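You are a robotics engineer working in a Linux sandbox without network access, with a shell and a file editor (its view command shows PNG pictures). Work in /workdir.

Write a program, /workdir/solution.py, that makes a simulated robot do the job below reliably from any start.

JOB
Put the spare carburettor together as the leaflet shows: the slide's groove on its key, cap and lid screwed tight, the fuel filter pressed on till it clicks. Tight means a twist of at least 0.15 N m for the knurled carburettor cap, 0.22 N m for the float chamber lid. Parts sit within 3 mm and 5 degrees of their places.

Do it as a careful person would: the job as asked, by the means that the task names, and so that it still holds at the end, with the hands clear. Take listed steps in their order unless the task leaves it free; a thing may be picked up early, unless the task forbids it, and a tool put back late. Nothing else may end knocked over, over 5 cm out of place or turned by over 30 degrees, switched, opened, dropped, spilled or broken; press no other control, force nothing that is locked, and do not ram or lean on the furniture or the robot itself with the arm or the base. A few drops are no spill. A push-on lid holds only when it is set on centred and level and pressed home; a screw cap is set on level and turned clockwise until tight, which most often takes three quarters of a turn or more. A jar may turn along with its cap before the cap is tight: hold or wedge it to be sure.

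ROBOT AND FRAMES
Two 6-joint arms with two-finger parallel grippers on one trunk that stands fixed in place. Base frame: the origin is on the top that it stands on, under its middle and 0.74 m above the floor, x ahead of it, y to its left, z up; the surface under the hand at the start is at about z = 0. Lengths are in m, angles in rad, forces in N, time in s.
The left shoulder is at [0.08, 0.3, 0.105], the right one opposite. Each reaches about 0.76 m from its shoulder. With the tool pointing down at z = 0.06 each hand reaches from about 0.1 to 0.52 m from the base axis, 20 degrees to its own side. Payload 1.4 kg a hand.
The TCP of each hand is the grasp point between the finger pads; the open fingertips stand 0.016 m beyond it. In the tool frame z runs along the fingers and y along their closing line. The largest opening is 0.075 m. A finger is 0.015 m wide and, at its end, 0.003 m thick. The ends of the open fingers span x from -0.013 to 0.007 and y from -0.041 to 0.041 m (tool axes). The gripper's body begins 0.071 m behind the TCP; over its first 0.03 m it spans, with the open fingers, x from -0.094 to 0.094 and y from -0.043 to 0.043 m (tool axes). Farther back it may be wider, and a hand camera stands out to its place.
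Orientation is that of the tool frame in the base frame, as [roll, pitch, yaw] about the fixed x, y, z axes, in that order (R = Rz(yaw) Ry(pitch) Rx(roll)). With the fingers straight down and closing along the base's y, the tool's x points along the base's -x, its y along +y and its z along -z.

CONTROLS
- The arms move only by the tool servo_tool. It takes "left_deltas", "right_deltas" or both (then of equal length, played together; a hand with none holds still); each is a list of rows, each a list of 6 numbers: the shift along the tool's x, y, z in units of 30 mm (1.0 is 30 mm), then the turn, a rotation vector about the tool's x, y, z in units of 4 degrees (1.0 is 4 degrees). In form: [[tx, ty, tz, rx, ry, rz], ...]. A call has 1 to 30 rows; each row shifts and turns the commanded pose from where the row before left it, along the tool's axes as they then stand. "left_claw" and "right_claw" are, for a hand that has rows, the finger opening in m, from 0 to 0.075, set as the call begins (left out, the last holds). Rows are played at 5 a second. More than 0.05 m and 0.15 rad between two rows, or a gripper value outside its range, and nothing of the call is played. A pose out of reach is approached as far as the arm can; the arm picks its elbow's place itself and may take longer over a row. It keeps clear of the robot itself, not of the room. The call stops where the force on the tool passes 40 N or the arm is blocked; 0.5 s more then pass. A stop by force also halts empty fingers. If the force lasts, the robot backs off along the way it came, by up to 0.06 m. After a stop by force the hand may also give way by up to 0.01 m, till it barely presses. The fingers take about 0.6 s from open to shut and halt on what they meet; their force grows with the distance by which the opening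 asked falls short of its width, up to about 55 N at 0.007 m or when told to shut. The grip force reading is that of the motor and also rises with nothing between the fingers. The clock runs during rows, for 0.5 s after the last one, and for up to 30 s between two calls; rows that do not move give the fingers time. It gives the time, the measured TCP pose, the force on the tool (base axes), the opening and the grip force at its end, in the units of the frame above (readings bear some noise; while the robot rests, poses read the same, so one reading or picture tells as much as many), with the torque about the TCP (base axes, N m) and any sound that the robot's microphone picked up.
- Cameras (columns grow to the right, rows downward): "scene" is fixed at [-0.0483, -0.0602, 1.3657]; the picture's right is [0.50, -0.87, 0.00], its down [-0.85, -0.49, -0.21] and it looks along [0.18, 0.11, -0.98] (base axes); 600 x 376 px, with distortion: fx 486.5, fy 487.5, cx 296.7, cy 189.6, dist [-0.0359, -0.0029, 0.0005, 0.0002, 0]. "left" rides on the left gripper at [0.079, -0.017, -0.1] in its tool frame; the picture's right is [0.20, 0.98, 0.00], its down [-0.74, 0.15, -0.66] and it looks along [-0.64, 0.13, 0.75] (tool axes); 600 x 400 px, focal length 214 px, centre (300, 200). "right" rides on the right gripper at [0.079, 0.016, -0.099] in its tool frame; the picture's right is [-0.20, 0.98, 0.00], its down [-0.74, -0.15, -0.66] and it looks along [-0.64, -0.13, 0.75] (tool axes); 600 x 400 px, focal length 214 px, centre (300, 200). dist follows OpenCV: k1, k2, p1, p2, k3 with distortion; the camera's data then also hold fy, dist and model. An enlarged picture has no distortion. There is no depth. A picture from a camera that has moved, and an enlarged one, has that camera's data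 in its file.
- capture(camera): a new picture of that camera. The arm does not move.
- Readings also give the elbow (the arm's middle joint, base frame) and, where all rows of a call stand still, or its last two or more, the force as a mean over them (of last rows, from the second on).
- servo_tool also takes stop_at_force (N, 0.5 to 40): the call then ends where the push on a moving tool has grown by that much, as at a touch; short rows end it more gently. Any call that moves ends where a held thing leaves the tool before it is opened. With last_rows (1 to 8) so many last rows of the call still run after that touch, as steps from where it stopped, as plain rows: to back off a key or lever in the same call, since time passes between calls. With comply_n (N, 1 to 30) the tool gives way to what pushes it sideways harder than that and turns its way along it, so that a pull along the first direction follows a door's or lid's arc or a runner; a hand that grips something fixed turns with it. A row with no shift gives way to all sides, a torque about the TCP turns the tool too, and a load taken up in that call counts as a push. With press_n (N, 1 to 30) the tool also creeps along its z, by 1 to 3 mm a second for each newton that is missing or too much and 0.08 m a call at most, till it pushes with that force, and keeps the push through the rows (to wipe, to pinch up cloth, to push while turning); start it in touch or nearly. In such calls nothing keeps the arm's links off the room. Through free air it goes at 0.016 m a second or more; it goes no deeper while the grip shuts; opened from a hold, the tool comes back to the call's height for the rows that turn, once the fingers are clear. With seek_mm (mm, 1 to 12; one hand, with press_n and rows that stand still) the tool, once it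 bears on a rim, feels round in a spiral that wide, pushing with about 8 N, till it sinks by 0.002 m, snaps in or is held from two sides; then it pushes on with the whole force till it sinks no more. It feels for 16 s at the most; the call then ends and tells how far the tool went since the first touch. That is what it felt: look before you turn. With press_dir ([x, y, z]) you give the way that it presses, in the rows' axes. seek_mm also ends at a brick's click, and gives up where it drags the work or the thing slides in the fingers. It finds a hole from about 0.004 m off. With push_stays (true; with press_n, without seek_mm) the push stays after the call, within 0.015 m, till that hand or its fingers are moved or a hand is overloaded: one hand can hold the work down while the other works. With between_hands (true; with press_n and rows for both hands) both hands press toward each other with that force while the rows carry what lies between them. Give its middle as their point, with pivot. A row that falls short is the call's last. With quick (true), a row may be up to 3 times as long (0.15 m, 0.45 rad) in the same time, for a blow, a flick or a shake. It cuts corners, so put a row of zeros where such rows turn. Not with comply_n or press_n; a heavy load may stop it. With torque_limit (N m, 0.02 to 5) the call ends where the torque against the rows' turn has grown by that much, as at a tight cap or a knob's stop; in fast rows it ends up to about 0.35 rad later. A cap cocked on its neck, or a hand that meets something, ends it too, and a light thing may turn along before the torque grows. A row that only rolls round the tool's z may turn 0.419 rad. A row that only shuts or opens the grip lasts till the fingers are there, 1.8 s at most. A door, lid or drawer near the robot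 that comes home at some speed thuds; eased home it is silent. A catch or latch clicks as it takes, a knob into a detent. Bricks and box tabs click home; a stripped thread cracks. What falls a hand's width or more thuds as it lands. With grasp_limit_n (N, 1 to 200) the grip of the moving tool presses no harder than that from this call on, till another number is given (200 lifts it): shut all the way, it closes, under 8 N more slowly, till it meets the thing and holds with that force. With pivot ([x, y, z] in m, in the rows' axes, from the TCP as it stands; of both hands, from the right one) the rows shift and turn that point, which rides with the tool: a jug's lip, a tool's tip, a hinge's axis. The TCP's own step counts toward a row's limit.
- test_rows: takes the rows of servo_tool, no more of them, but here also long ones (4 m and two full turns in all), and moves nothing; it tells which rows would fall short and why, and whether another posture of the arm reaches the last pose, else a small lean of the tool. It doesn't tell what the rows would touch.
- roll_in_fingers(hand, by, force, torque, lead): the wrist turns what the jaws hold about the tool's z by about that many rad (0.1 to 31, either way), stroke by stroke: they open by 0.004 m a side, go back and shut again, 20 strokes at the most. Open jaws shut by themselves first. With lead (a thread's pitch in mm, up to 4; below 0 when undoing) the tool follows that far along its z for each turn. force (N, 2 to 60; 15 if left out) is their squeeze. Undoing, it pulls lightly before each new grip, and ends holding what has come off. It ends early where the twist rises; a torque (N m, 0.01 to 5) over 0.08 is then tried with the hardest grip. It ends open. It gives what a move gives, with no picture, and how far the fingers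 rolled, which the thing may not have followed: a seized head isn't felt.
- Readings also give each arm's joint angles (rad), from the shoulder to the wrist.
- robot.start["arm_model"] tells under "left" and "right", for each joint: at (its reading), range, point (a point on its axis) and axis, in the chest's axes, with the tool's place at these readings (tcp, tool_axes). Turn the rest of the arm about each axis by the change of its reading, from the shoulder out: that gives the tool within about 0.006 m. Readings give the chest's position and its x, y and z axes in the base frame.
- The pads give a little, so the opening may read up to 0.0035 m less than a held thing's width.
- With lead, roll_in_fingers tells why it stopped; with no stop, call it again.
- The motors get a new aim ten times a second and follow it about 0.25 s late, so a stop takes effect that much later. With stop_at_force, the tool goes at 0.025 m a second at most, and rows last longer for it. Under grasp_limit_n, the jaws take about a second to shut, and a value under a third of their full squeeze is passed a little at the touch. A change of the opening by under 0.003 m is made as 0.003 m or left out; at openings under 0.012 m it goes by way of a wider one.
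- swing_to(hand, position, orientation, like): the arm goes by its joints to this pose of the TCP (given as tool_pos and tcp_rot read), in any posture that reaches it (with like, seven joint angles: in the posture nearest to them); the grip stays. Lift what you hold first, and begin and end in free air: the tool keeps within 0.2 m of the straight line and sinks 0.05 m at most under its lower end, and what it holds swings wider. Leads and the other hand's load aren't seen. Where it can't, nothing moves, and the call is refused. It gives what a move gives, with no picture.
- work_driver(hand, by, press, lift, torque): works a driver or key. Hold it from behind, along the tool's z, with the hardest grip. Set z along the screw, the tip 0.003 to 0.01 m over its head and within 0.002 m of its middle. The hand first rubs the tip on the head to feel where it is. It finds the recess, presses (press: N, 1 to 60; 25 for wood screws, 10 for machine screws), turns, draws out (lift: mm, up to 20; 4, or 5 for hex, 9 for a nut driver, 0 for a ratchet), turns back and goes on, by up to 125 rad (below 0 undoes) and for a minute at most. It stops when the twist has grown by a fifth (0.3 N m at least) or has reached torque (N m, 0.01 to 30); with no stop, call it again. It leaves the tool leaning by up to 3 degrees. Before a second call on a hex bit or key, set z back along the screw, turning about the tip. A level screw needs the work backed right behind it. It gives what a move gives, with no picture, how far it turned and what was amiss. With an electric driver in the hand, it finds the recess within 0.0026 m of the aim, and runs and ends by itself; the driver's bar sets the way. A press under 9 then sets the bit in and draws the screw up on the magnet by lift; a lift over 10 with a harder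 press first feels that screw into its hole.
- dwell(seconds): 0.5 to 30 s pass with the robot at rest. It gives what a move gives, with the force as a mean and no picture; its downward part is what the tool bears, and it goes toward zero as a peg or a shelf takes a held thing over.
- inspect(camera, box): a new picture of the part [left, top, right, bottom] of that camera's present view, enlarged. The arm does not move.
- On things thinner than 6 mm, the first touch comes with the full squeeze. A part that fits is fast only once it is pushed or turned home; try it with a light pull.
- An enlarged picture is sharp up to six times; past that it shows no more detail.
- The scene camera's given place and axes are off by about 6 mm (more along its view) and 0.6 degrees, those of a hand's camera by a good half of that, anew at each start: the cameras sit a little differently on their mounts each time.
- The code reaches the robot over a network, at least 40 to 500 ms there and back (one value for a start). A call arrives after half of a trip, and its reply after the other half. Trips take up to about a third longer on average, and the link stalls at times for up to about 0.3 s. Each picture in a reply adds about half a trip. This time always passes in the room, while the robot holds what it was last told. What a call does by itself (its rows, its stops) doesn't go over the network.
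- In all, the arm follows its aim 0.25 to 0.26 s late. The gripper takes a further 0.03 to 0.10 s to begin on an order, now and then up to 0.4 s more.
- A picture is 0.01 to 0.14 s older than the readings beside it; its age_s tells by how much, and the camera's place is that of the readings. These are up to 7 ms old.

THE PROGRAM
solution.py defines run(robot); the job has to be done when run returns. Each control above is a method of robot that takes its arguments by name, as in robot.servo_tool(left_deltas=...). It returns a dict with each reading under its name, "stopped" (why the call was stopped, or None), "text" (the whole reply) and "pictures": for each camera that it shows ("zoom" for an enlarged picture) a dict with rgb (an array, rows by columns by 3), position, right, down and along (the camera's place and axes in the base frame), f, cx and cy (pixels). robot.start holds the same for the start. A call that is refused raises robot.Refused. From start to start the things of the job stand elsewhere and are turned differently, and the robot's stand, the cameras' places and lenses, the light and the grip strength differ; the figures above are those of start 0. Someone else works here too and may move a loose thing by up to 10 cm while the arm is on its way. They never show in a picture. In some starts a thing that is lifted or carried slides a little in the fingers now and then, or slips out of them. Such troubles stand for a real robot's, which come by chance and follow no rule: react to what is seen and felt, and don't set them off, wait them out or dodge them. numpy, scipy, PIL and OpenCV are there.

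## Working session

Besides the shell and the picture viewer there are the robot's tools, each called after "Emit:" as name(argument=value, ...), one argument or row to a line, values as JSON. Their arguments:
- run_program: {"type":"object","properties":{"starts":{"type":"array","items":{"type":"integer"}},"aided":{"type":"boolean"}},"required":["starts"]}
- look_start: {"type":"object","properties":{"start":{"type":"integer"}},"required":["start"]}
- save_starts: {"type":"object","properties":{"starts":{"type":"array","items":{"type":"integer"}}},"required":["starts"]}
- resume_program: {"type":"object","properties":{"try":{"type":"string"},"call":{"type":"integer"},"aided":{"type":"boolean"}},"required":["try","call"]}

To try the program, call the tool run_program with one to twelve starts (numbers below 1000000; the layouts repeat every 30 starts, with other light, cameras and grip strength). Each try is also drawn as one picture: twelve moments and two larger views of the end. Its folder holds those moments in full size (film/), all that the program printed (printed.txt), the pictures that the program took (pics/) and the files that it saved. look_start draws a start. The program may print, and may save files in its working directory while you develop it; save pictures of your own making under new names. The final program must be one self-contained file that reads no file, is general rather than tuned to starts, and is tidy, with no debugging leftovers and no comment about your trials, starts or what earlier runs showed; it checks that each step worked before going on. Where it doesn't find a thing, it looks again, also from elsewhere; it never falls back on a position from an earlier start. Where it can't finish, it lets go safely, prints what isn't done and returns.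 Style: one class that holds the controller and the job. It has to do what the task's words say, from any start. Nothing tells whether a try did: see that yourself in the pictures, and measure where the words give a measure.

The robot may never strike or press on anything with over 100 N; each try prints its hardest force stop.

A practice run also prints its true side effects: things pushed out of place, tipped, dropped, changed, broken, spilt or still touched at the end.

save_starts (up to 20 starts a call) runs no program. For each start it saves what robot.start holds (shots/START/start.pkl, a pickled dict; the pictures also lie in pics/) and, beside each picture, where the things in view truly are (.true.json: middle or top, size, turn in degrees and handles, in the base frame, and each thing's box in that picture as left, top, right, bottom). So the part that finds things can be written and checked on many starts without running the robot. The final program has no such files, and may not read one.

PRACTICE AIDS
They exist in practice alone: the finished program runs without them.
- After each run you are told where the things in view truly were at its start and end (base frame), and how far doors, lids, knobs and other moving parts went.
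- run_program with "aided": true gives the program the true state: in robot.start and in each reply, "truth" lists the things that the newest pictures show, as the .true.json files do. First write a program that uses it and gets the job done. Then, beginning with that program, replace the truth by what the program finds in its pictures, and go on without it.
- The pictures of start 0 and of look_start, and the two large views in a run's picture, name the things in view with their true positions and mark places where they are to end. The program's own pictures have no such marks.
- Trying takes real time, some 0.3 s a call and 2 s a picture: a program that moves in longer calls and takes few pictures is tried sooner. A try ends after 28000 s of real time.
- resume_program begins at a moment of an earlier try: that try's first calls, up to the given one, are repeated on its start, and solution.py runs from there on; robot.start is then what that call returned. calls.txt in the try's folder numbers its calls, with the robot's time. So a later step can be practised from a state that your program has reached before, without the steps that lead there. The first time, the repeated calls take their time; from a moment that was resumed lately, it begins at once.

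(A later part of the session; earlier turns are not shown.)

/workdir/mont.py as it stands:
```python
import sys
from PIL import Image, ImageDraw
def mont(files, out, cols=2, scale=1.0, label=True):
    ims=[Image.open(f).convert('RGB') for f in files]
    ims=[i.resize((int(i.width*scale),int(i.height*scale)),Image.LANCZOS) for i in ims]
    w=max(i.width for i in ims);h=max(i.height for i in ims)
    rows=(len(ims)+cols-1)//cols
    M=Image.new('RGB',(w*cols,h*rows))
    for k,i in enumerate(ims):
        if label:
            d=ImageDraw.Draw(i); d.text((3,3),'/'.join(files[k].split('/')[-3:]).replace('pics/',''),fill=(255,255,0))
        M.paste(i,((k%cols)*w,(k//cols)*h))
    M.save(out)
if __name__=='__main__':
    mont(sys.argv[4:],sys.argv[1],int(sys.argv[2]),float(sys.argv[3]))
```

View /workdir/v/a.png

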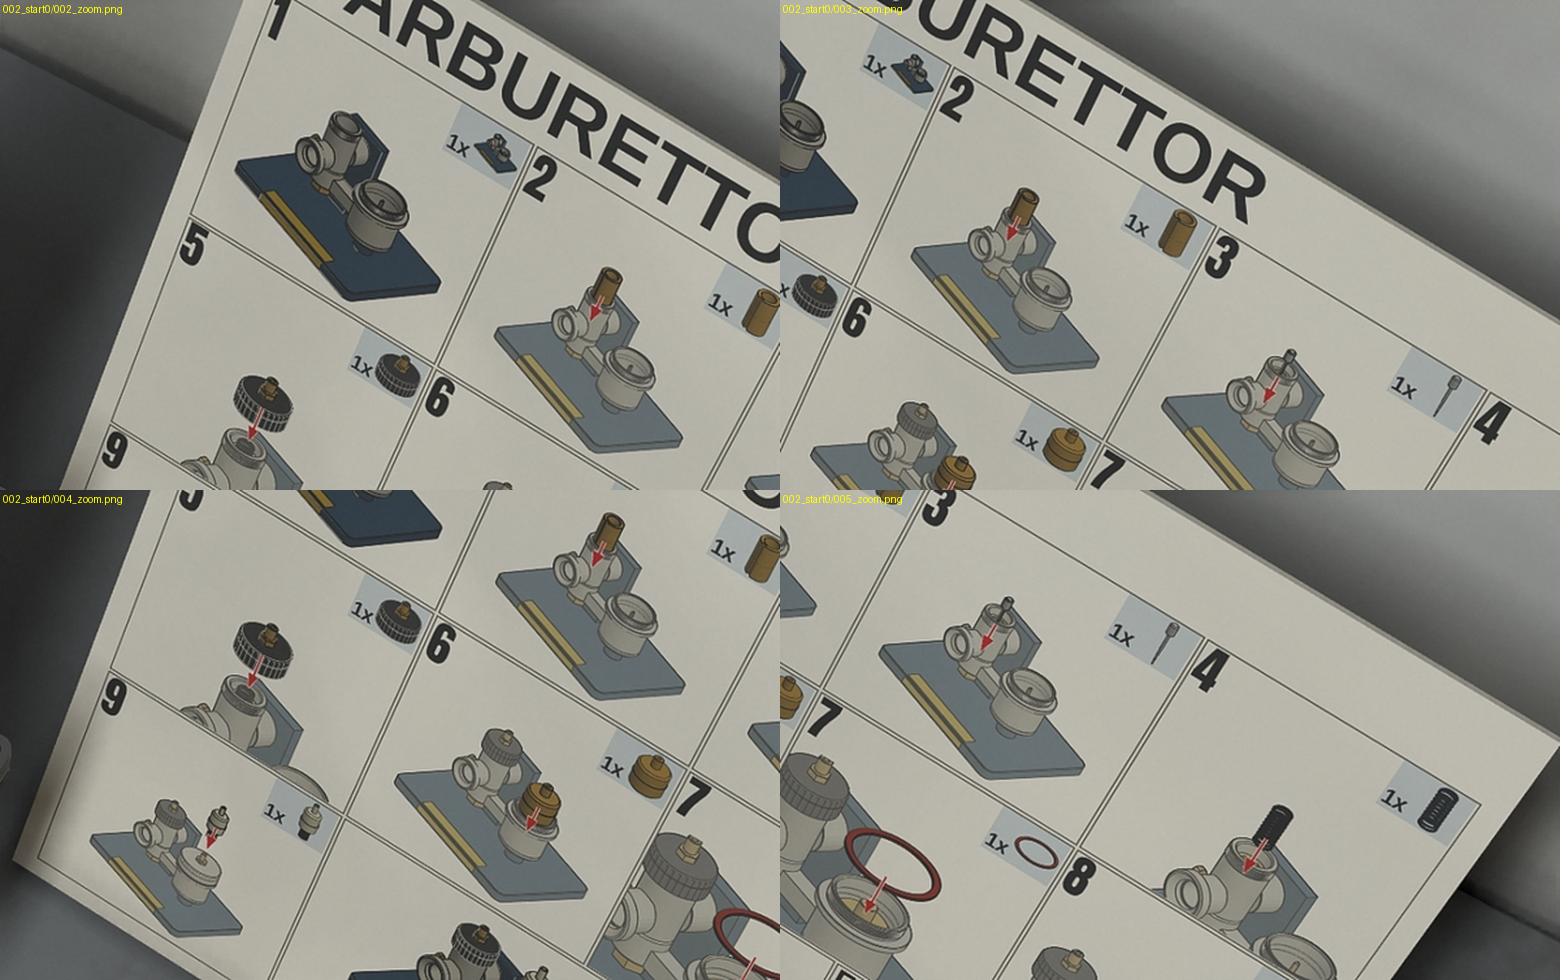

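View /workdir/v/b.png

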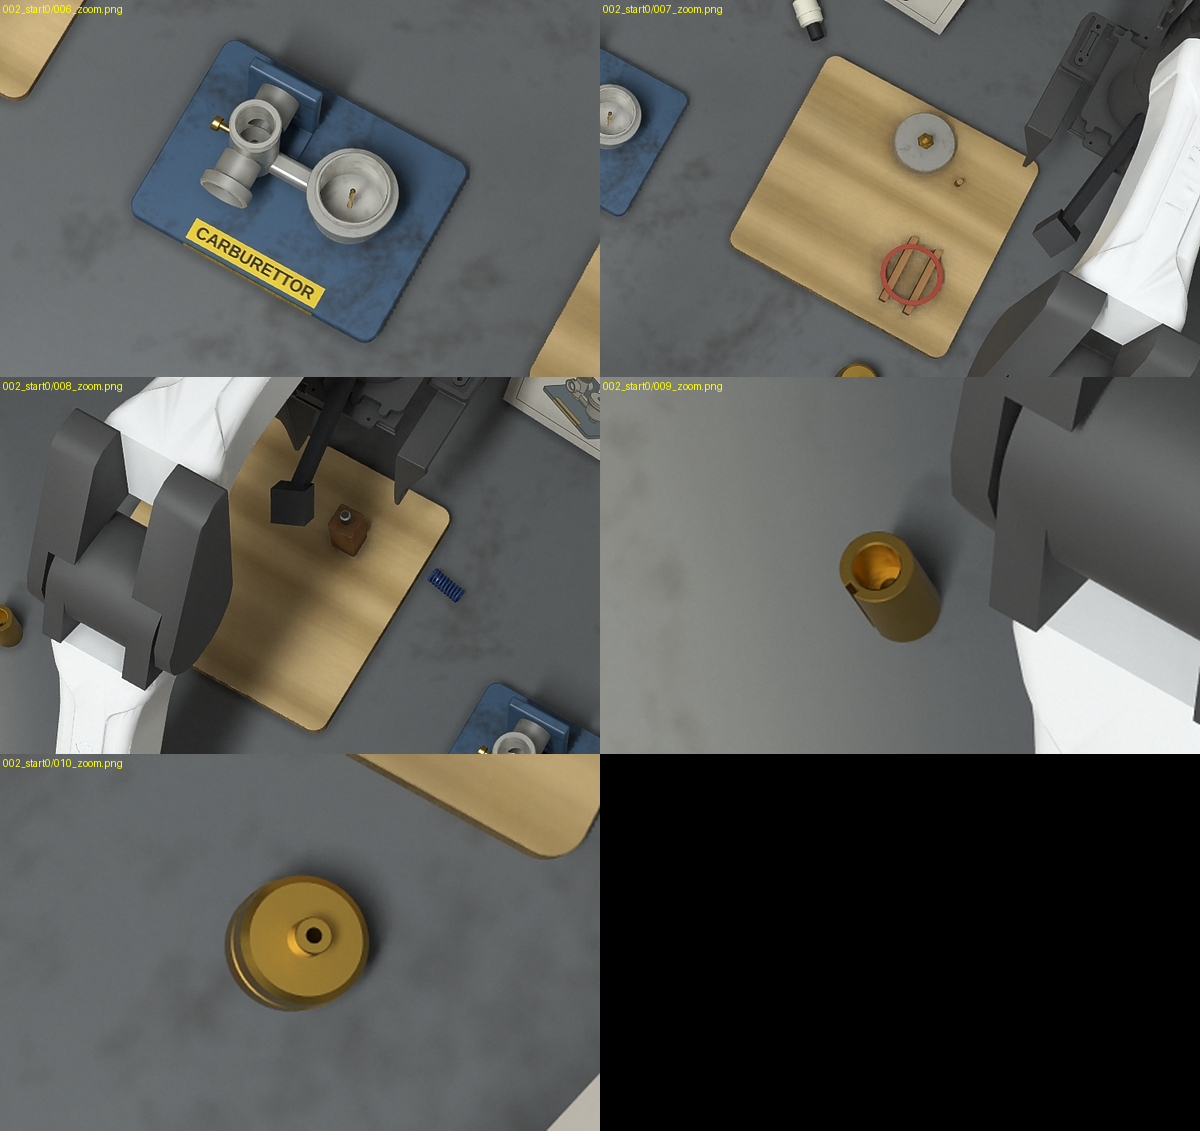

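```bash
cd /workdir; python3 - <<'EOF'
import json,glob
for s in range(20):
    T={}
    for c in ['scene','left','right']:
        for t in json.load(open(f'shots/{s}/pics/000_{c}.true.json'))['things']:
            T[t['name']]=t
    print('---',s, json.load(open(f'shots/{s}/pics/000_scene.json'))['position'])
    for n in sorted(T):
        t=T[n]
        print('   %-26s'%n,t['centre'],t['size'],t['yaw'],t['tilt'],t['foot_top_z'],{k:v for k,v in t.items() if k not in('name','centre','size','yaw','tilt','foot_top_z','box')})
EOF
python3 mont.py v/a.png 3 1.0 shots/{0,1,2,3,4,5,6,7,8}/pics/000_scene.png;python3 mont.py v/b.png 3 1.0 shots/{9,10,11,12,13,14,15,16,17,18,19}/pics/000_scene.png
```

```text
--- 0 [-0.0483, -0.0602, 1.3657]
   brass float                [0.197, -0.235, 0.018] [0.034, 0.034, 0.036] -164.0 0 [0.0, 0.036] {}
   carburettor leaflet        [0.614, 0.039, 0.133] [0.42, 0.193, 0.265] -95.0 0 [0.0, 0.265] {}
   float chamber lid          [0.405, -0.192, 0.022] [0.051, 0.051, 0.026] -144.0 0 [0.009, 0.035] {}
   float parts board          [0.345, -0.188, 0.01] [0.2, 0.19, 0.019] -90.0 0 [0.0, 0.019] {}
   fuel filter                [0.461, -0.055, 0.01] [0.02, 0.02, 0.049] -133.0 90 [0.0, 0.02] {}
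   jet needle                 [0.385, 0.297, 0.033] [0.007, 0.007, 0.044] -90.0 0 [0.011, 0.055] {}
   red fibre washer           [0.3, -0.233, 0.018] [0.051, 0.051, 0.002] -90.0 0 [0.017, 0.019] {}
   slide parts board          [0.345, 0.342, 0.023] [0.2, 0.19, 0.045] -90.0 0 [0.0, 0.045] {}
   slide spring               [0.391, 0.221, 0.005] [0.012, 0.012, 0.026] -11.0 90 [-0.002, 0.013] {}
   spare carburettor          [0.285, 0.077, 0.046] [0.16, 0.12, 0.092] -90.0 0 [0.0, 0.092] {}
   throttle slide             [0.207, 0.473, 0.017] [0.02, 0.02, 0.034] -106.0 0 [0.0, 0.034] {}
--- 1 [-0.1902, -0.1759, 1.3301]
   brass float                [0.14, -0.191, 0.018] [0.034, 0.034, 0.036] 129.0 0 [0.0, 0.036] {}
   carburettor leaflet        [0.517, -0.027, 0.133] [0.42, 0.193, 0.265] -91.0 0 [0.0, 0.265] {}
   float chamber lid          [0.178, -0.264, 0.018] [0.051, 0.051, 0.026] -86.0 12 [0.0, 0.036] {}
   float parts board          [0.295, -0.238, 0.01] [0.2, 0.19, 0.019] -90.0 0 [0.0, 0.019] {}
   fuel filter                [0.285, -0.097, 0.01] [0.02, 0.02, 0.049] 102.0 90 [0.0, 0.02] {}
   knurled carburettor cap    [0.335, 0.174, 0.013] [0.035, 0.035, 0.026] 56.0 0 [0.0, 0.026] {}
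   red fibre washer           [0.25, -0.283, 0.018] [0.051, 0.051, 0.002] -90.0 0 [0.017, 0.019] {}
   slide parts board          [0.244, 0.347, 0.023] [0.2, 0.19, 0.045] -78.0 0 [0.0, 0.045] {}
   slide spring               [0.39, 0.193, 0.013] [0.012, 0.012, 0.026] 37.0 0 [0.0, 0.026] {}
   spare carburettor          [0.235, 0.027, 0.046] [0.16, 0.12, 0.092] -90.0 0 [0.0, 0.092] {}
   throttle slide             [0.242, 0.366, 0.026] [0.02, 0.02, 0.034] -124.0 0 [0.009, 0.043] {}
--- 2 [-0.0391, -0.1801, 1.0144]
   brass float                [0.367, -0.114, 0.018] [0.034, 0.034, 0.036] 117.0 0 [0.0, 0.036] {}
   carburettor leaflet        [0.537, 0.031, 0.133] [0.42, 0.193, 0.265] -98.0 0 [0.0, 0.265] {}
   float chamber lid          [0.225, -0.141, 0.021] [0.051, 0.051, 0.026] 90.0 20 [0.0, 0.042] {}
   float parts board          [0.277, -0.249, 0.01] [0.2, 0.19, 0.019] -92.0 0 [0.0, 0.019] {}
   fuel filter                [0.143, -0.247, 0.01] [0.02, 0.02, 0.049] 68.0 90 [0.0, 0.02] {}
   jet needle                 [0.335, 0.247, 0.033] [0.007, 0.007, 0.044] -90.0 0 [0.011, 0.055] {}
   knurled carburettor cap    [0.447, 0.357, 0.013] [0.035, 0.035, 0.026] 97.0 0 [0.0, 0.026] {}
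   red fibre washer           [0.23, -0.292, 0.018] [0.051, 0.051, 0.002] -92.0 0 [0.017, 0.019] {}
   slide parts board          [0.295, 0.292, 0.023] [0.2, 0.19, 0.045] -90.0 0 [0.0, 0.045] {}
   slide spring               [0.321, 0.133, 0.013] [0.012, 0.012, 0.026] 14.0 0 [0.0, 0.026] {}
   spare carburettor          [0.235, 0.027, 0.046] [0.16, 0.12, 0.092] -90.0 0 [0.0, 0.092] {}
   throttle slide             [0.437, 0.43, 0.017] [0.02, 0.02, 0.034] -107.0 0 [0.0, 0.034] {}
--- 3 [0.0346, 0.0502, 1.0165]
   brass float                [0.382, -0.093, 0.018] [0.034, 0.034, 0.036] 59.0 0 [0.0, 0.036] {}
   carburettor leaflet        [0.564, 0.045, 0.133] [0.42, 0.193, 0.265] -90.0 0 [0.0, 0.265] {}
   float chamber lid          [0.138, -0.144, 0.013] [0.051, 0.051, 0.026] 88.0 0 [0.0, 0.026] {}
   float parts board          [0.279, -0.228, 0.01] [0.2, 0.19, 0.019] -87.0 0 [0.0, 0.019] {}
   fuel filter                [0.423, -0.255, 0.01] [0.02, 0.02, 0.049] -159.0 90 [-0.002, 0.022] {}
   jet needle                 [0.316, 0.288, 0.033] [0.007, 0.007, 0.044] -83.0 0 [0.011, 0.055] {}
   knurled carburettor cap    [0.376, 0.161, 0.013] [0.035, 0.035, 0.026] 174.0 0 [0.0, 0.026] {}
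   red fibre washer           [0.236, -0.274, 0.018] [0.051, 0.051, 0.002] -87.0 0 [0.017, 0.019] {}
   slide parts board          [0.271, 0.328, 0.023] [0.2, 0.19, 0.045] -83.0 0 [0.0, 0.045] {}
   slide spring               [0.41, 0.284, 0.013] [0.012, 0.012, 0.026] -89.0 0 [0.0, 0.026] {}
   spare carburettor          [0.235, 0.027, 0.046] [0.16, 0.12, 0.092] -90.0 0 [0.0, 0.092] {}
   throttle slide             [0.394, 0.316, 0.01] [0.02, 0.02, 0.034] -80.0 89 [-0.003, 0.023] {}
--- 4 [-0.0085, -0.0268, 1.0345]
   brass float                [0.266, -0.058, 0.018] [0.034, 0.034, 0.036] -120.0 0 [0.0, 0.036] {}
   carburettor leaflet        [0.609, 0.089, 0.133] [0.42, 0.193, 0.265] -95.0 0 [0.0, 0.265] {}
   float chamber lid          [0.486, -0.221, 0.013] [0.051, 0.051, 0.026] 141.0 0 [0.0, 0.026] {}
   float parts board          [0.313, -0.202, 0.01] [0.2, 0.19, 0.019] -84.0 0 [0.0, 0.019] {}
   fuel filter                [0.305, -0.326, 0.01] [0.02, 0.02, 0.049] 47.0 90 [0.0, 0.02] {}
   jet needle                 [0.385, 0.297, 0.033] [0.007, 0.007, 0.044] -90.0 0 [0.011, 0.055] {}
   knurled carburettor cap    [0.468, 0.38, 0.013] [0.035, 0.035, 0.026] 13.0 0 [0.0, 0.026] {}
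   red fibre washer           [0.273, -0.251, 0.018] [0.051, 0.051, 0.002] -84.0 0 [0.017, 0.019] {}
   slide parts board          [0.345, 0.342, 0.023] [0.2, 0.19, 0.045] -90.0 0 [0.0, 0.045] {}
   slide spring               [0.223, 0.287, 0.013] [0.012, 0.012, 0.026] -99.0 0 [0.0, 0.026] {}
   spare carburettor          [0.285, 0.077, 0.046] [0.16, 0.12, 0.092] -90.0 0 [0.0, 0.092] {}
   throttle slide             [0.411, 0.209, 0.017] [0.02, 0.02, 0.034] 27.0 0 [0.0, 0.034] {}
--- 5 [-0.04, 0.0087, 0.9995]
   brass float                [0.362, -0.291, 0.027] [0.034, 0.034, 0.036] -7.0 0 [0.009, 0.045] {}
   carburettor leaflet        [0.576, -0.042, 0.133] [0.42, 0.193, 0.265] -89.0 0 [0.0, 0.265] {}
   float chamber lid          [0.155, -0.4, 0.013] [0.051, 0.051, 0.026] -92.0 0 [0.0, 0.026] {}
   float parts board          [0.295, -0.288, 0.01] [0.2, 0.19, 0.019] -90.0 0 [0.0, 0.019] {}
   fuel filter                [0.35, -0.149, 0.01] [0.02, 0.02, 0.049] -64.0 90 [0.0, 0.02] {}
   knurled carburettor cap    [0.21, 0.222, 0.022] [0.035, 0.035, 0.026] 114.0 0 [0.009, 0.035] {}
   red fibre washer           [0.25, -0.333, 0.018] [0.051, 0.051, 0.002] -90.0 0 [0.017, 0.019] {}
   slide parts board          [0.261, 0.291, 0.023] [0.2, 0.19, 0.045] -80.0 0 [0.0, 0.045] {}
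   slide spring               [0.278, 0.133, 0.013] [0.012, 0.012, 0.026] -108.0 0 [0.0, 0.026] {}
   spare carburettor          [0.235, -0.023, 0.046] [0.16, 0.12, 0.092] -90.0 0 [0.0, 0.092] {}
   throttle slide             [0.436, 0.229, 0.017] [0.02, 0.02, 0.034] -179.0 0 [0.0, 0.034] {}
--- 6 [-0.0711, 0.5391, 0.8207]
   brass float                [0.266, -0.381, 0.018] [0.034, 0.034, 0.036] 174.0 0 [0.0, 0.036] {}
   carburettor leaflet        [0.586, -0.101, 0.133] [0.42, 0.193, 0.265] -94.0 0 [0.0, 0.265] {}
   float chamber lid          [0.391, -0.229, 0.022] [0.051, 0.051, 0.026] -105.0 0 [0.009, 0.035] {}
   float parts board          [0.345, -0.238, 0.01] [0.2, 0.19, 0.019] -90.0 0 [0.0, 0.019] {}
   fuel filter                [0.22, -0.278, 0.01] [0.02, 0.02, 0.049] 101.0 90 [0.0, 0.02] {}
   jet needle                 [0.364, 0.303, 0.033] [0.007, 0.007, 0.044] -87.0 0 [0.011, 0.055] {}
   knurled carburettor cap    [0.405, 0.32, 0.022] [0.035, 0.035, 0.026] -109.0 0 [0.009, 0.035] {}
   red fibre washer           [0.3, -0.283, 0.018] [0.051, 0.051, 0.002] -90.0 0 [0.017, 0.019] {}
   slide parts board          [0.322, 0.346, 0.023] [0.2, 0.19, 0.045] -87.0 0 [0.0, 0.045] {}
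   slide spring               [0.349, 0.341, 0.022] [0.012, 0.012, 0.026] 41.0 0 [0.009, 0.035] {}
   spare carburettor          [0.285, 0.027, 0.046] [0.16, 0.12, 0.092] -90.0 0 [0.0, 0.092] {}
   throttle slide             [0.325, 0.398, 0.026] [0.02, 0.02, 0.034] 42.0 0 [0.009, 0.043] {}
--- 7 [-0.1919, -0.3011, 1.3532]
   brass float                [0.186, -0.429, 0.018] [0.034, 0.034, 0.036] 72.0 0 [0.0, 0.036] {}
   carburettor leaflet        [0.583, -0.018, 0.133] [0.42, 0.193, 0.265] -94.0 0 [0.0, 0.265] {}
   float chamber lid          [0.19, -0.283, 0.013] [0.051, 0.051, 0.026] 50.0 0 [0.0, 0.026] {}
   float parts board          [0.345, -0.338, 0.01] [0.2, 0.19, 0.019] -90.0 0 [0.0, 0.019] {}
   fuel filter                [0.28, -0.208, 0.01] [0.02, 0.02, 0.049] -29.0 90 [0.0, 0.02] {}
   jet needle                 [0.385, 0.147, 0.033] [0.007, 0.007, 0.044] -90.0 0 [0.011, 0.055] {}
   knurled carburettor cap    [0.428, 0.237, 0.022] [0.035, 0.035, 0.026] 18.0 0 [0.009, 0.035] {}
   red fibre washer           [0.3, -0.383, 0.018] [0.051, 0.051, 0.002] -90.0 0 [0.017, 0.019] {}
   slide parts board          [0.345, 0.192, 0.023] [0.2, 0.19, 0.045] -90.0 0 [0.0, 0.045] {}
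   slide spring               [0.263, 0.16, 0.022] [0.012, 0.012, 0.026] -13.0 0 [0.009, 0.035] {}
   spare carburettor          [0.285, -0.073, 0.046] [0.16, 0.12, 0.092] -90.0 0 [0.0, 0.092] {}
   throttle slide             [0.24, 0.342, 0.017] [0.02, 0.02, 0.034] -25.0 0 [0.0, 0.034] {}
--- 8 [-0.0126, -0.0618, 0.9883]
   brass float                [0.202, -0.118, 0.018] [0.034, 0.034, 0.036] 40.0 0 [0.0, 0.036] {}
   carburettor leaflet        [0.604, 0.116, 0.133] [0.42, 0.193, 0.265] -91.0 0 [0.0, 0.265] {}
   float chamber lid          [0.427, -0.028, 0.013] [0.051, 0.051, 0.026] -66.0 0 [0.0, 0.026] {}
   float parts board          [0.345, -0.188, 0.01] [0.2, 0.19, 0.019] -90.0 0 [0.0, 0.019] {}
   fuel filter                [0.358, -0.13, 0.019] [0.02, 0.02, 0.049] 126.0 90 [0.009, 0.029] {}
   jet needle                 [0.385, 0.297, 0.033] [0.007, 0.007, 0.044] -90.0 0 [0.011, 0.055] {}
   knurled carburettor cap    [0.361, 0.2, 0.013] [0.035, 0.035, 0.026] 161.0 0 [0.0, 0.026] {}
   red fibre washer           [0.3, -0.233, 0.018] [0.051, 0.051, 0.002] -90.0 0 [0.017, 0.019] {}
   slide parts board          [0.345, 0.342, 0.023] [0.2, 0.19, 0.045] -90.0 0 [0.0, 0.045] {}
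   slide spring               [0.272, 0.35, 0.022] [0.012, 0.012, 0.026] -9.0 0 [0.009, 0.035] {}
   spare carburettor          [0.285, 0.077, 0.046] [0.16, 0.12, 0.092] -90.0 0 [0.0, 0.092] {}
   throttle slide             [0.455, 0.241, 0.017] [0.02, 0.02, 0.034] -93.0 0 [0.0, 0.034] {}
--- 9 [0.0232, 0.3019, 1.0702]
   brass float                [0.286, -0.071, 0.018] [0.034, 0.034, 0.036] 58.0 0 [0.0, 0.036] {}
   carburettor leaflet        [0.535, 0.018, 0.133] [0.42, 0.193, 0.265] -94.0 0 [0.0, 0.265] {}
   float chamber lid          [0.343, -0.227, 0.022] [0.051, 0.051, 0.026] 48.0 0 [0.009, 0.035] {}
   float parts board          [0.293, -0.216, 0.01] [0.2, 0.19, 0.019] -83.0 0 [0.0, 0.019] {}
   fuel filter                [0.248, -0.342, 0.011] [0.02, 0.02, 0.049] -90.0 86 [-0.001, 0.023] {}
   knurled carburettor cap    [0.306, 0.506, 0.019] [0.035, 0.035, 0.026] -28.0 26 [-0.001, 0.039] {}
   red fibre washer           [0.254, -0.266, 0.018] [0.051, 0.051, 0.002] -83.0 0 [0.017, 0.019] {}
   slide parts board          [0.273, 0.398, 0.023] [0.2, 0.19, 0.045] -122.0 0 [0.0, 0.045] {}
   slide spring               [0.305, 0.405, 0.022] [0.012, 0.012, 0.026] 28.0 0 [0.009, 0.035] {}
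   spare carburettor          [0.235, 0.077, 0.046] [0.16, 0.12, 0.092] -90.0 0 [0.0, 0.092] {}
   throttle slide             [0.334, 0.323, 0.026] [0.02, 0.02, 0.034] -25.0 0 [0.009, 0.043] {}
--- 10 [0.112, 0.0382, 1.0122]
   brass float                [0.44, -0.283, 0.018] [0.034, 0.034, 0.036] -176.0 0 [0.0, 0.036] {}
   carburettor leaflet        [0.614, 0.057, 0.133] [0.42, 0.193, 0.265] -87.0 0 [0.0, 0.265] {}
   float chamber lid          [0.26, -0.125, 0.013] [0.051, 0.051, 0.026] 119.0 0 [0.0, 0.026] {}
   float parts board          [0.265, -0.28, 0.01] [0.2, 0.19, 0.019] -98.0 0 [0.0, 0.019] {}
   fuel filter                [0.474, -0.221, 0.01] [0.02, 0.02, 0.049] 57.0 90 [0.0, 0.02] {}
   jet needle                 [0.422, 0.292, 0.033] [0.007, 0.007, 0.044] -83.0 0 [0.011, 0.055] {}
   knurled carburettor cap    [0.382, 0.287, 0.022] [0.035, 0.035, 0.026] -172.0 0 [0.009, 0.035] {}
   red fibre washer           [0.215, -0.318, 0.018] [0.051, 0.051, 0.002] -98.0 0 [0.017, 0.019] {}
   slide parts board          [0.377, 0.331, 0.023] [0.2, 0.19, 0.045] -83.0 0 [0.0, 0.045] {}
   slide spring               [0.425, 0.321, 0.022] [0.012, 0.012, 0.026] -130.0 0 [0.009, 0.035] {}
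   spare carburettor          [0.285, 0.027, 0.046] [0.16, 0.12, 0.092] -90.0 0 [0.0, 0.092] {}
   throttle slide             [0.213, 0.224, 0.017] [0.02, 0.02, 0.034] 23.0 0 [0.0, 0.034] {}
--- 11 [0.1104, -0.2308, 1.0659]
   brass float                [0.238, -0.199, 0.018] [0.034, 0.034, 0.036] 16.0 0 [0.0, 0.036] {}
   carburettor leaflet        [0.625, -0.079, 0.133] [0.42, 0.193, 0.265] -90.0 0 [0.0, 0.265] {}
   float chamber lid          [0.461, -0.193, 0.013] [0.051, 0.051, 0.026] 77.0 0 [0.0, 0.026] {}
   float parts board          [0.345, -0.338, 0.01] [0.2, 0.19, 0.019] -90.0 0 [0.0, 0.019] {}
   fuel filter                [0.364, -0.463, 0.01] [0.02, 0.02, 0.049] -29.0 90 [0.0, 0.02] {}
   jet needle                 [0.372, 0.167, 0.033] [0.007, 0.007, 0.044] -94.0 0 [0.011, 0.055] {}
   knurled carburettor cap    [0.493, 0.259, 0.013] [0.035, 0.035, 0.026] -99.0 0 [0.0, 0.026] {}
   red fibre washer           [0.3, -0.383, 0.018] [0.051, 0.051, 0.002] -90.0 0 [0.017, 0.019] {}
   slide parts board          [0.335, 0.215, 0.023] [0.2, 0.19, 0.045] -94.0 0 [0.0, 0.045] {}
   slide spring               [0.355, 0.204, 0.022] [0.012, 0.012, 0.026] 65.0 0 [0.009, 0.035] {}
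   spare carburettor          [0.285, -0.073, 0.046] [0.16, 0.12, 0.092] -90.0 0 [0.0, 0.092] {}
   throttle slide             [0.283, 0.299, 0.026] [0.02, 0.02, 0.034] -175.0 0 [0.009, 0.043] {}
--- 12 [-0.104, -0.2368, 0.9981]
   brass float                [0.337, -0.165, 0.027] [0.034, 0.034, 0.036] 125.0 0 [0.009, 0.045] {}
   carburettor leaflet        [0.488, -0.037, 0.133] [0.42, 0.193, 0.265] -90.0 0 [0.0, 0.265] {}
   float chamber lid          [0.153, -0.393, 0.013] [0.051, 0.051, 0.026] -30.0 0 [0.0, 0.026] {}
   float parts board          [0.245, -0.238, 0.01] [0.2, 0.19, 0.019] -90.0 0 [0.0, 0.019] {}
   fuel filter                [0.209, -0.175, 0.019] [0.02, 0.02, 0.049] -62.0 90 [0.009, 0.029] {}
   knurled carburettor cap    [0.288, 0.228, 0.022] [0.035, 0.035, 0.026] -94.0 0 [0.009, 0.035] {}
   red fibre washer           [0.2, -0.283, 0.018] [0.051, 0.051, 0.002] -90.0 0 [0.017, 0.019] {}
   slide parts board          [0.22, 0.312, 0.023] [0.2, 0.19, 0.045] -90.0 0 [0.0, 0.045] {}
   slide spring               [0.376, 0.296, 0.013] [0.012, 0.012, 0.026] -67.0 0 [0.0, 0.026] {}
   spare carburettor          [0.185, 0.027, 0.046] [0.16, 0.12, 0.092] -90.0 0 [0.0, 0.092] {}
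   throttle slide             [0.194, 0.337, 0.026] [0.02, 0.02, 0.034] -42.0 0 [0.009, 0.043] {}
--- 13 [0.0613, 0.1699, 1.0206]
   brass float                [0.229, -0.137, 0.023] [0.034, 0.034, 0.036] 49.0 27 [-0.004, 0.049] {}
   carburettor leaflet        [0.588, 0.028, 0.133] [0.42, 0.193, 0.265] -91.0 0 [0.0, 0.265] {}
   float chamber lid          [0.305, -0.124, 0.02] [0.051, 0.051, 0.026] -65.0 19 [-0.001, 0.042] {}
   float parts board          [0.298, -0.236, 0.01] [0.2, 0.19, 0.019] -76.0 0 [0.0, 0.019] {}
   fuel filter                [0.202, -0.229, 0.019] [0.02, 0.02, 0.049] 12.0 90 [0.007, 0.031] {}
   jet needle                 [0.385, 0.247, 0.033] [0.007, 0.007, 0.044] -90.0 0 [0.011, 0.055] {}
   knurled carburettor cap    [0.485, 0.302, 0.013] [0.035, 0.035, 0.026] 16.0 0 [0.0, 0.026] {}
   red fibre washer           [0.265, -0.29, 0.018] [0.051, 0.051, 0.002] -76.0 0 [0.017, 0.019] {}
   slide parts board          [0.345, 0.292, 0.023] [0.2, 0.19, 0.045] -90.0 0 [0.0, 0.045] {}
   slide spring               [0.199, 0.264, 0.013] [0.012, 0.012, 0.026] 8.0 0 [0.0, 0.026] {}
   spare carburettor          [0.285, 0.027, 0.046] [0.16, 0.12, 0.092] -90.0 0 [0.0, 0.092] {}
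   throttle slide             [0.195, 0.408, 0.017] [0.02, 0.02, 0.034] 23.0 0 [0.0, 0.034] {}
--- 14 [0.0977, -0.0626, 1.0354]
   brass float                [0.466, -0.259, 0.018] [0.034, 0.034, 0.036] 34.0 0 [0.0, 0.036] {}
   carburettor leaflet        [0.627, 0.001, 0.133] [0.42, 0.193, 0.265] -89.0 0 [0.0, 0.265] {}
   float chamber lid          [0.424, -0.095, 0.013] [0.051, 0.051, 0.026] -178.0 0 [0.0, 0.026] {}
   float parts board          [0.313, -0.281, 0.01] [0.2, 0.19, 0.019] -100.0 0 [0.0, 0.019] {}
   fuel filter                [0.388, -0.274, 0.019] [0.02, 0.02, 0.049] 157.0 90 [0.009, 0.029] {}
   jet needle                 [0.383, 0.297, 0.033] [0.007, 0.007, 0.044] -73.0 0 [0.011, 0.055] {}
   knurled carburettor cap    [0.449, 0.248, 0.018] [0.035, 0.035, 0.026] -106.0 18 [-0.002, 0.038] {}
   red fibre washer           [0.261, -0.318, 0.018] [0.051, 0.051, 0.002] -100.0 0 [0.017, 0.019] {}
   slide parts board          [0.332, 0.328, 0.023] [0.2, 0.19, 0.045] -73.0 0 [0.0, 0.045] {}
   slide spring               [0.408, 0.399, 0.022] [0.012, 0.012, 0.026] 147.0 0 [0.009, 0.035] {}
   spare carburettor          [0.285, 0.027, 0.046] [0.16, 0.12, 0.092] -90.0 0 [0.0, 0.092] {}
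   throttle slide             [0.299, 0.381, 0.026] [0.02, 0.02, 0.034] -7.0 0 [0.009, 0.043] {}
--- 15 [-0.0323, -0.4544, 0.9027]
   brass float                [0.403, -0.243, 0.027] [0.034, 0.034, 0.036] 145.0 0 [0.009, 0.045] {}
   carburettor leaflet        [0.602, 0.005, 0.133] [0.42, 0.193, 0.265] -92.0 0 [0.0, 0.265] {}
   float chamber lid          [0.484, -0.326, 0.013] [0.051, 0.051, 0.026] 119.0 0 [0.0, 0.026] {}
   float parts board          [0.345, -0.338, 0.01] [0.2, 0.19, 0.019] -90.0 0 [0.0, 0.019] {}
   fuel filter                [0.217, -0.35, 0.01] [0.02, 0.02, 0.049] -167.0 90 [0.0, 0.02] {}
   jet needle                 [0.385, 0.147, 0.033] [0.007, 0.007, 0.044] -90.0 0 [0.011, 0.055] {}
   knurled carburettor cap    [0.462, 0.271, 0.013] [0.035, 0.035, 0.026] -61.0 0 [0.0, 0.026] {}
   red fibre washer           [0.3, -0.383, 0.018] [0.051, 0.051, 0.002] -90.0 0 [0.017, 0.019] {}
   slide parts board          [0.345, 0.192, 0.023] [0.2, 0.19, 0.045] -90.0 0 [0.0, 0.045] {}
   slide spring               [0.443, 0.071, 0.013] [0.012, 0.012, 0.026] -28.0 0 [0.0, 0.026] {}
   spare carburettor          [0.285, -0.073, 0.046] [0.16, 0.12, 0.092] -90.0 0 [0.0, 0.092] {}
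   throttle slide             [0.307, 0.342, 0.017] [0.02, 0.02, 0.034] -116.0 0 [0.0, 0.034] {}
--- 16 [0.0359, -0.2393, 0.9916]
   brass float                [0.274, -0.207, 0.027] [0.034, 0.034, 0.036] 170.0 0 [0.009, 0.045] {}
   carburettor leaflet        [0.63, -0.04, 0.133] [0.42, 0.193, 0.265] -91.0 0 [0.0, 0.265] {}
   float chamber lid          [0.195, -0.358, 0.013] [0.051, 0.051, 0.026] 134.0 0 [0.0, 0.026] {}
   float parts board          [0.337, -0.278, 0.01] [0.2, 0.19, 0.019] -85.0 0 [0.0, 0.019] {}
   fuel filter                [0.488, -0.163, 0.01] [0.02, 0.02, 0.049] 80.0 90 [0.0, 0.02] {}
   jet needle                 [0.385, 0.197, 0.033] [0.007, 0.007, 0.044] -90.0 0 [0.011, 0.055] {}
   knurled carburettor cap    [0.389, 0.341, 0.022] [0.035, 0.035, 0.026] 98.0 0 [0.009, 0.035] {}
   red fibre washer           [0.296, -0.326, 0.018] [0.051, 0.051, 0.002] -85.0 0 [0.017, 0.019] {}
   slide parts board          [0.345, 0.242, 0.023] [0.2, 0.19, 0.045] -90.0 0 [0.0, 0.045] {}
   slide spring               [0.279, 0.379, 0.013] [0.012, 0.012, 0.026] -172.0 0 [0.0, 0.026] {}
   spare carburettor          [0.285, -0.023, 0.046] [0.16, 0.12, 0.092] -90.0 0 [0.0, 0.092] {}
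   throttle slide             [0.215, 0.191, 0.017] [0.02, 0.02, 0.034] 71.0 0 [0.0, 0.034] {}
--- 17 [-0.555, 1.4291, 0.497]Traceback (most recent call last):
  File "<stdin>", line 10, in <module>
KeyError: 'size'
```

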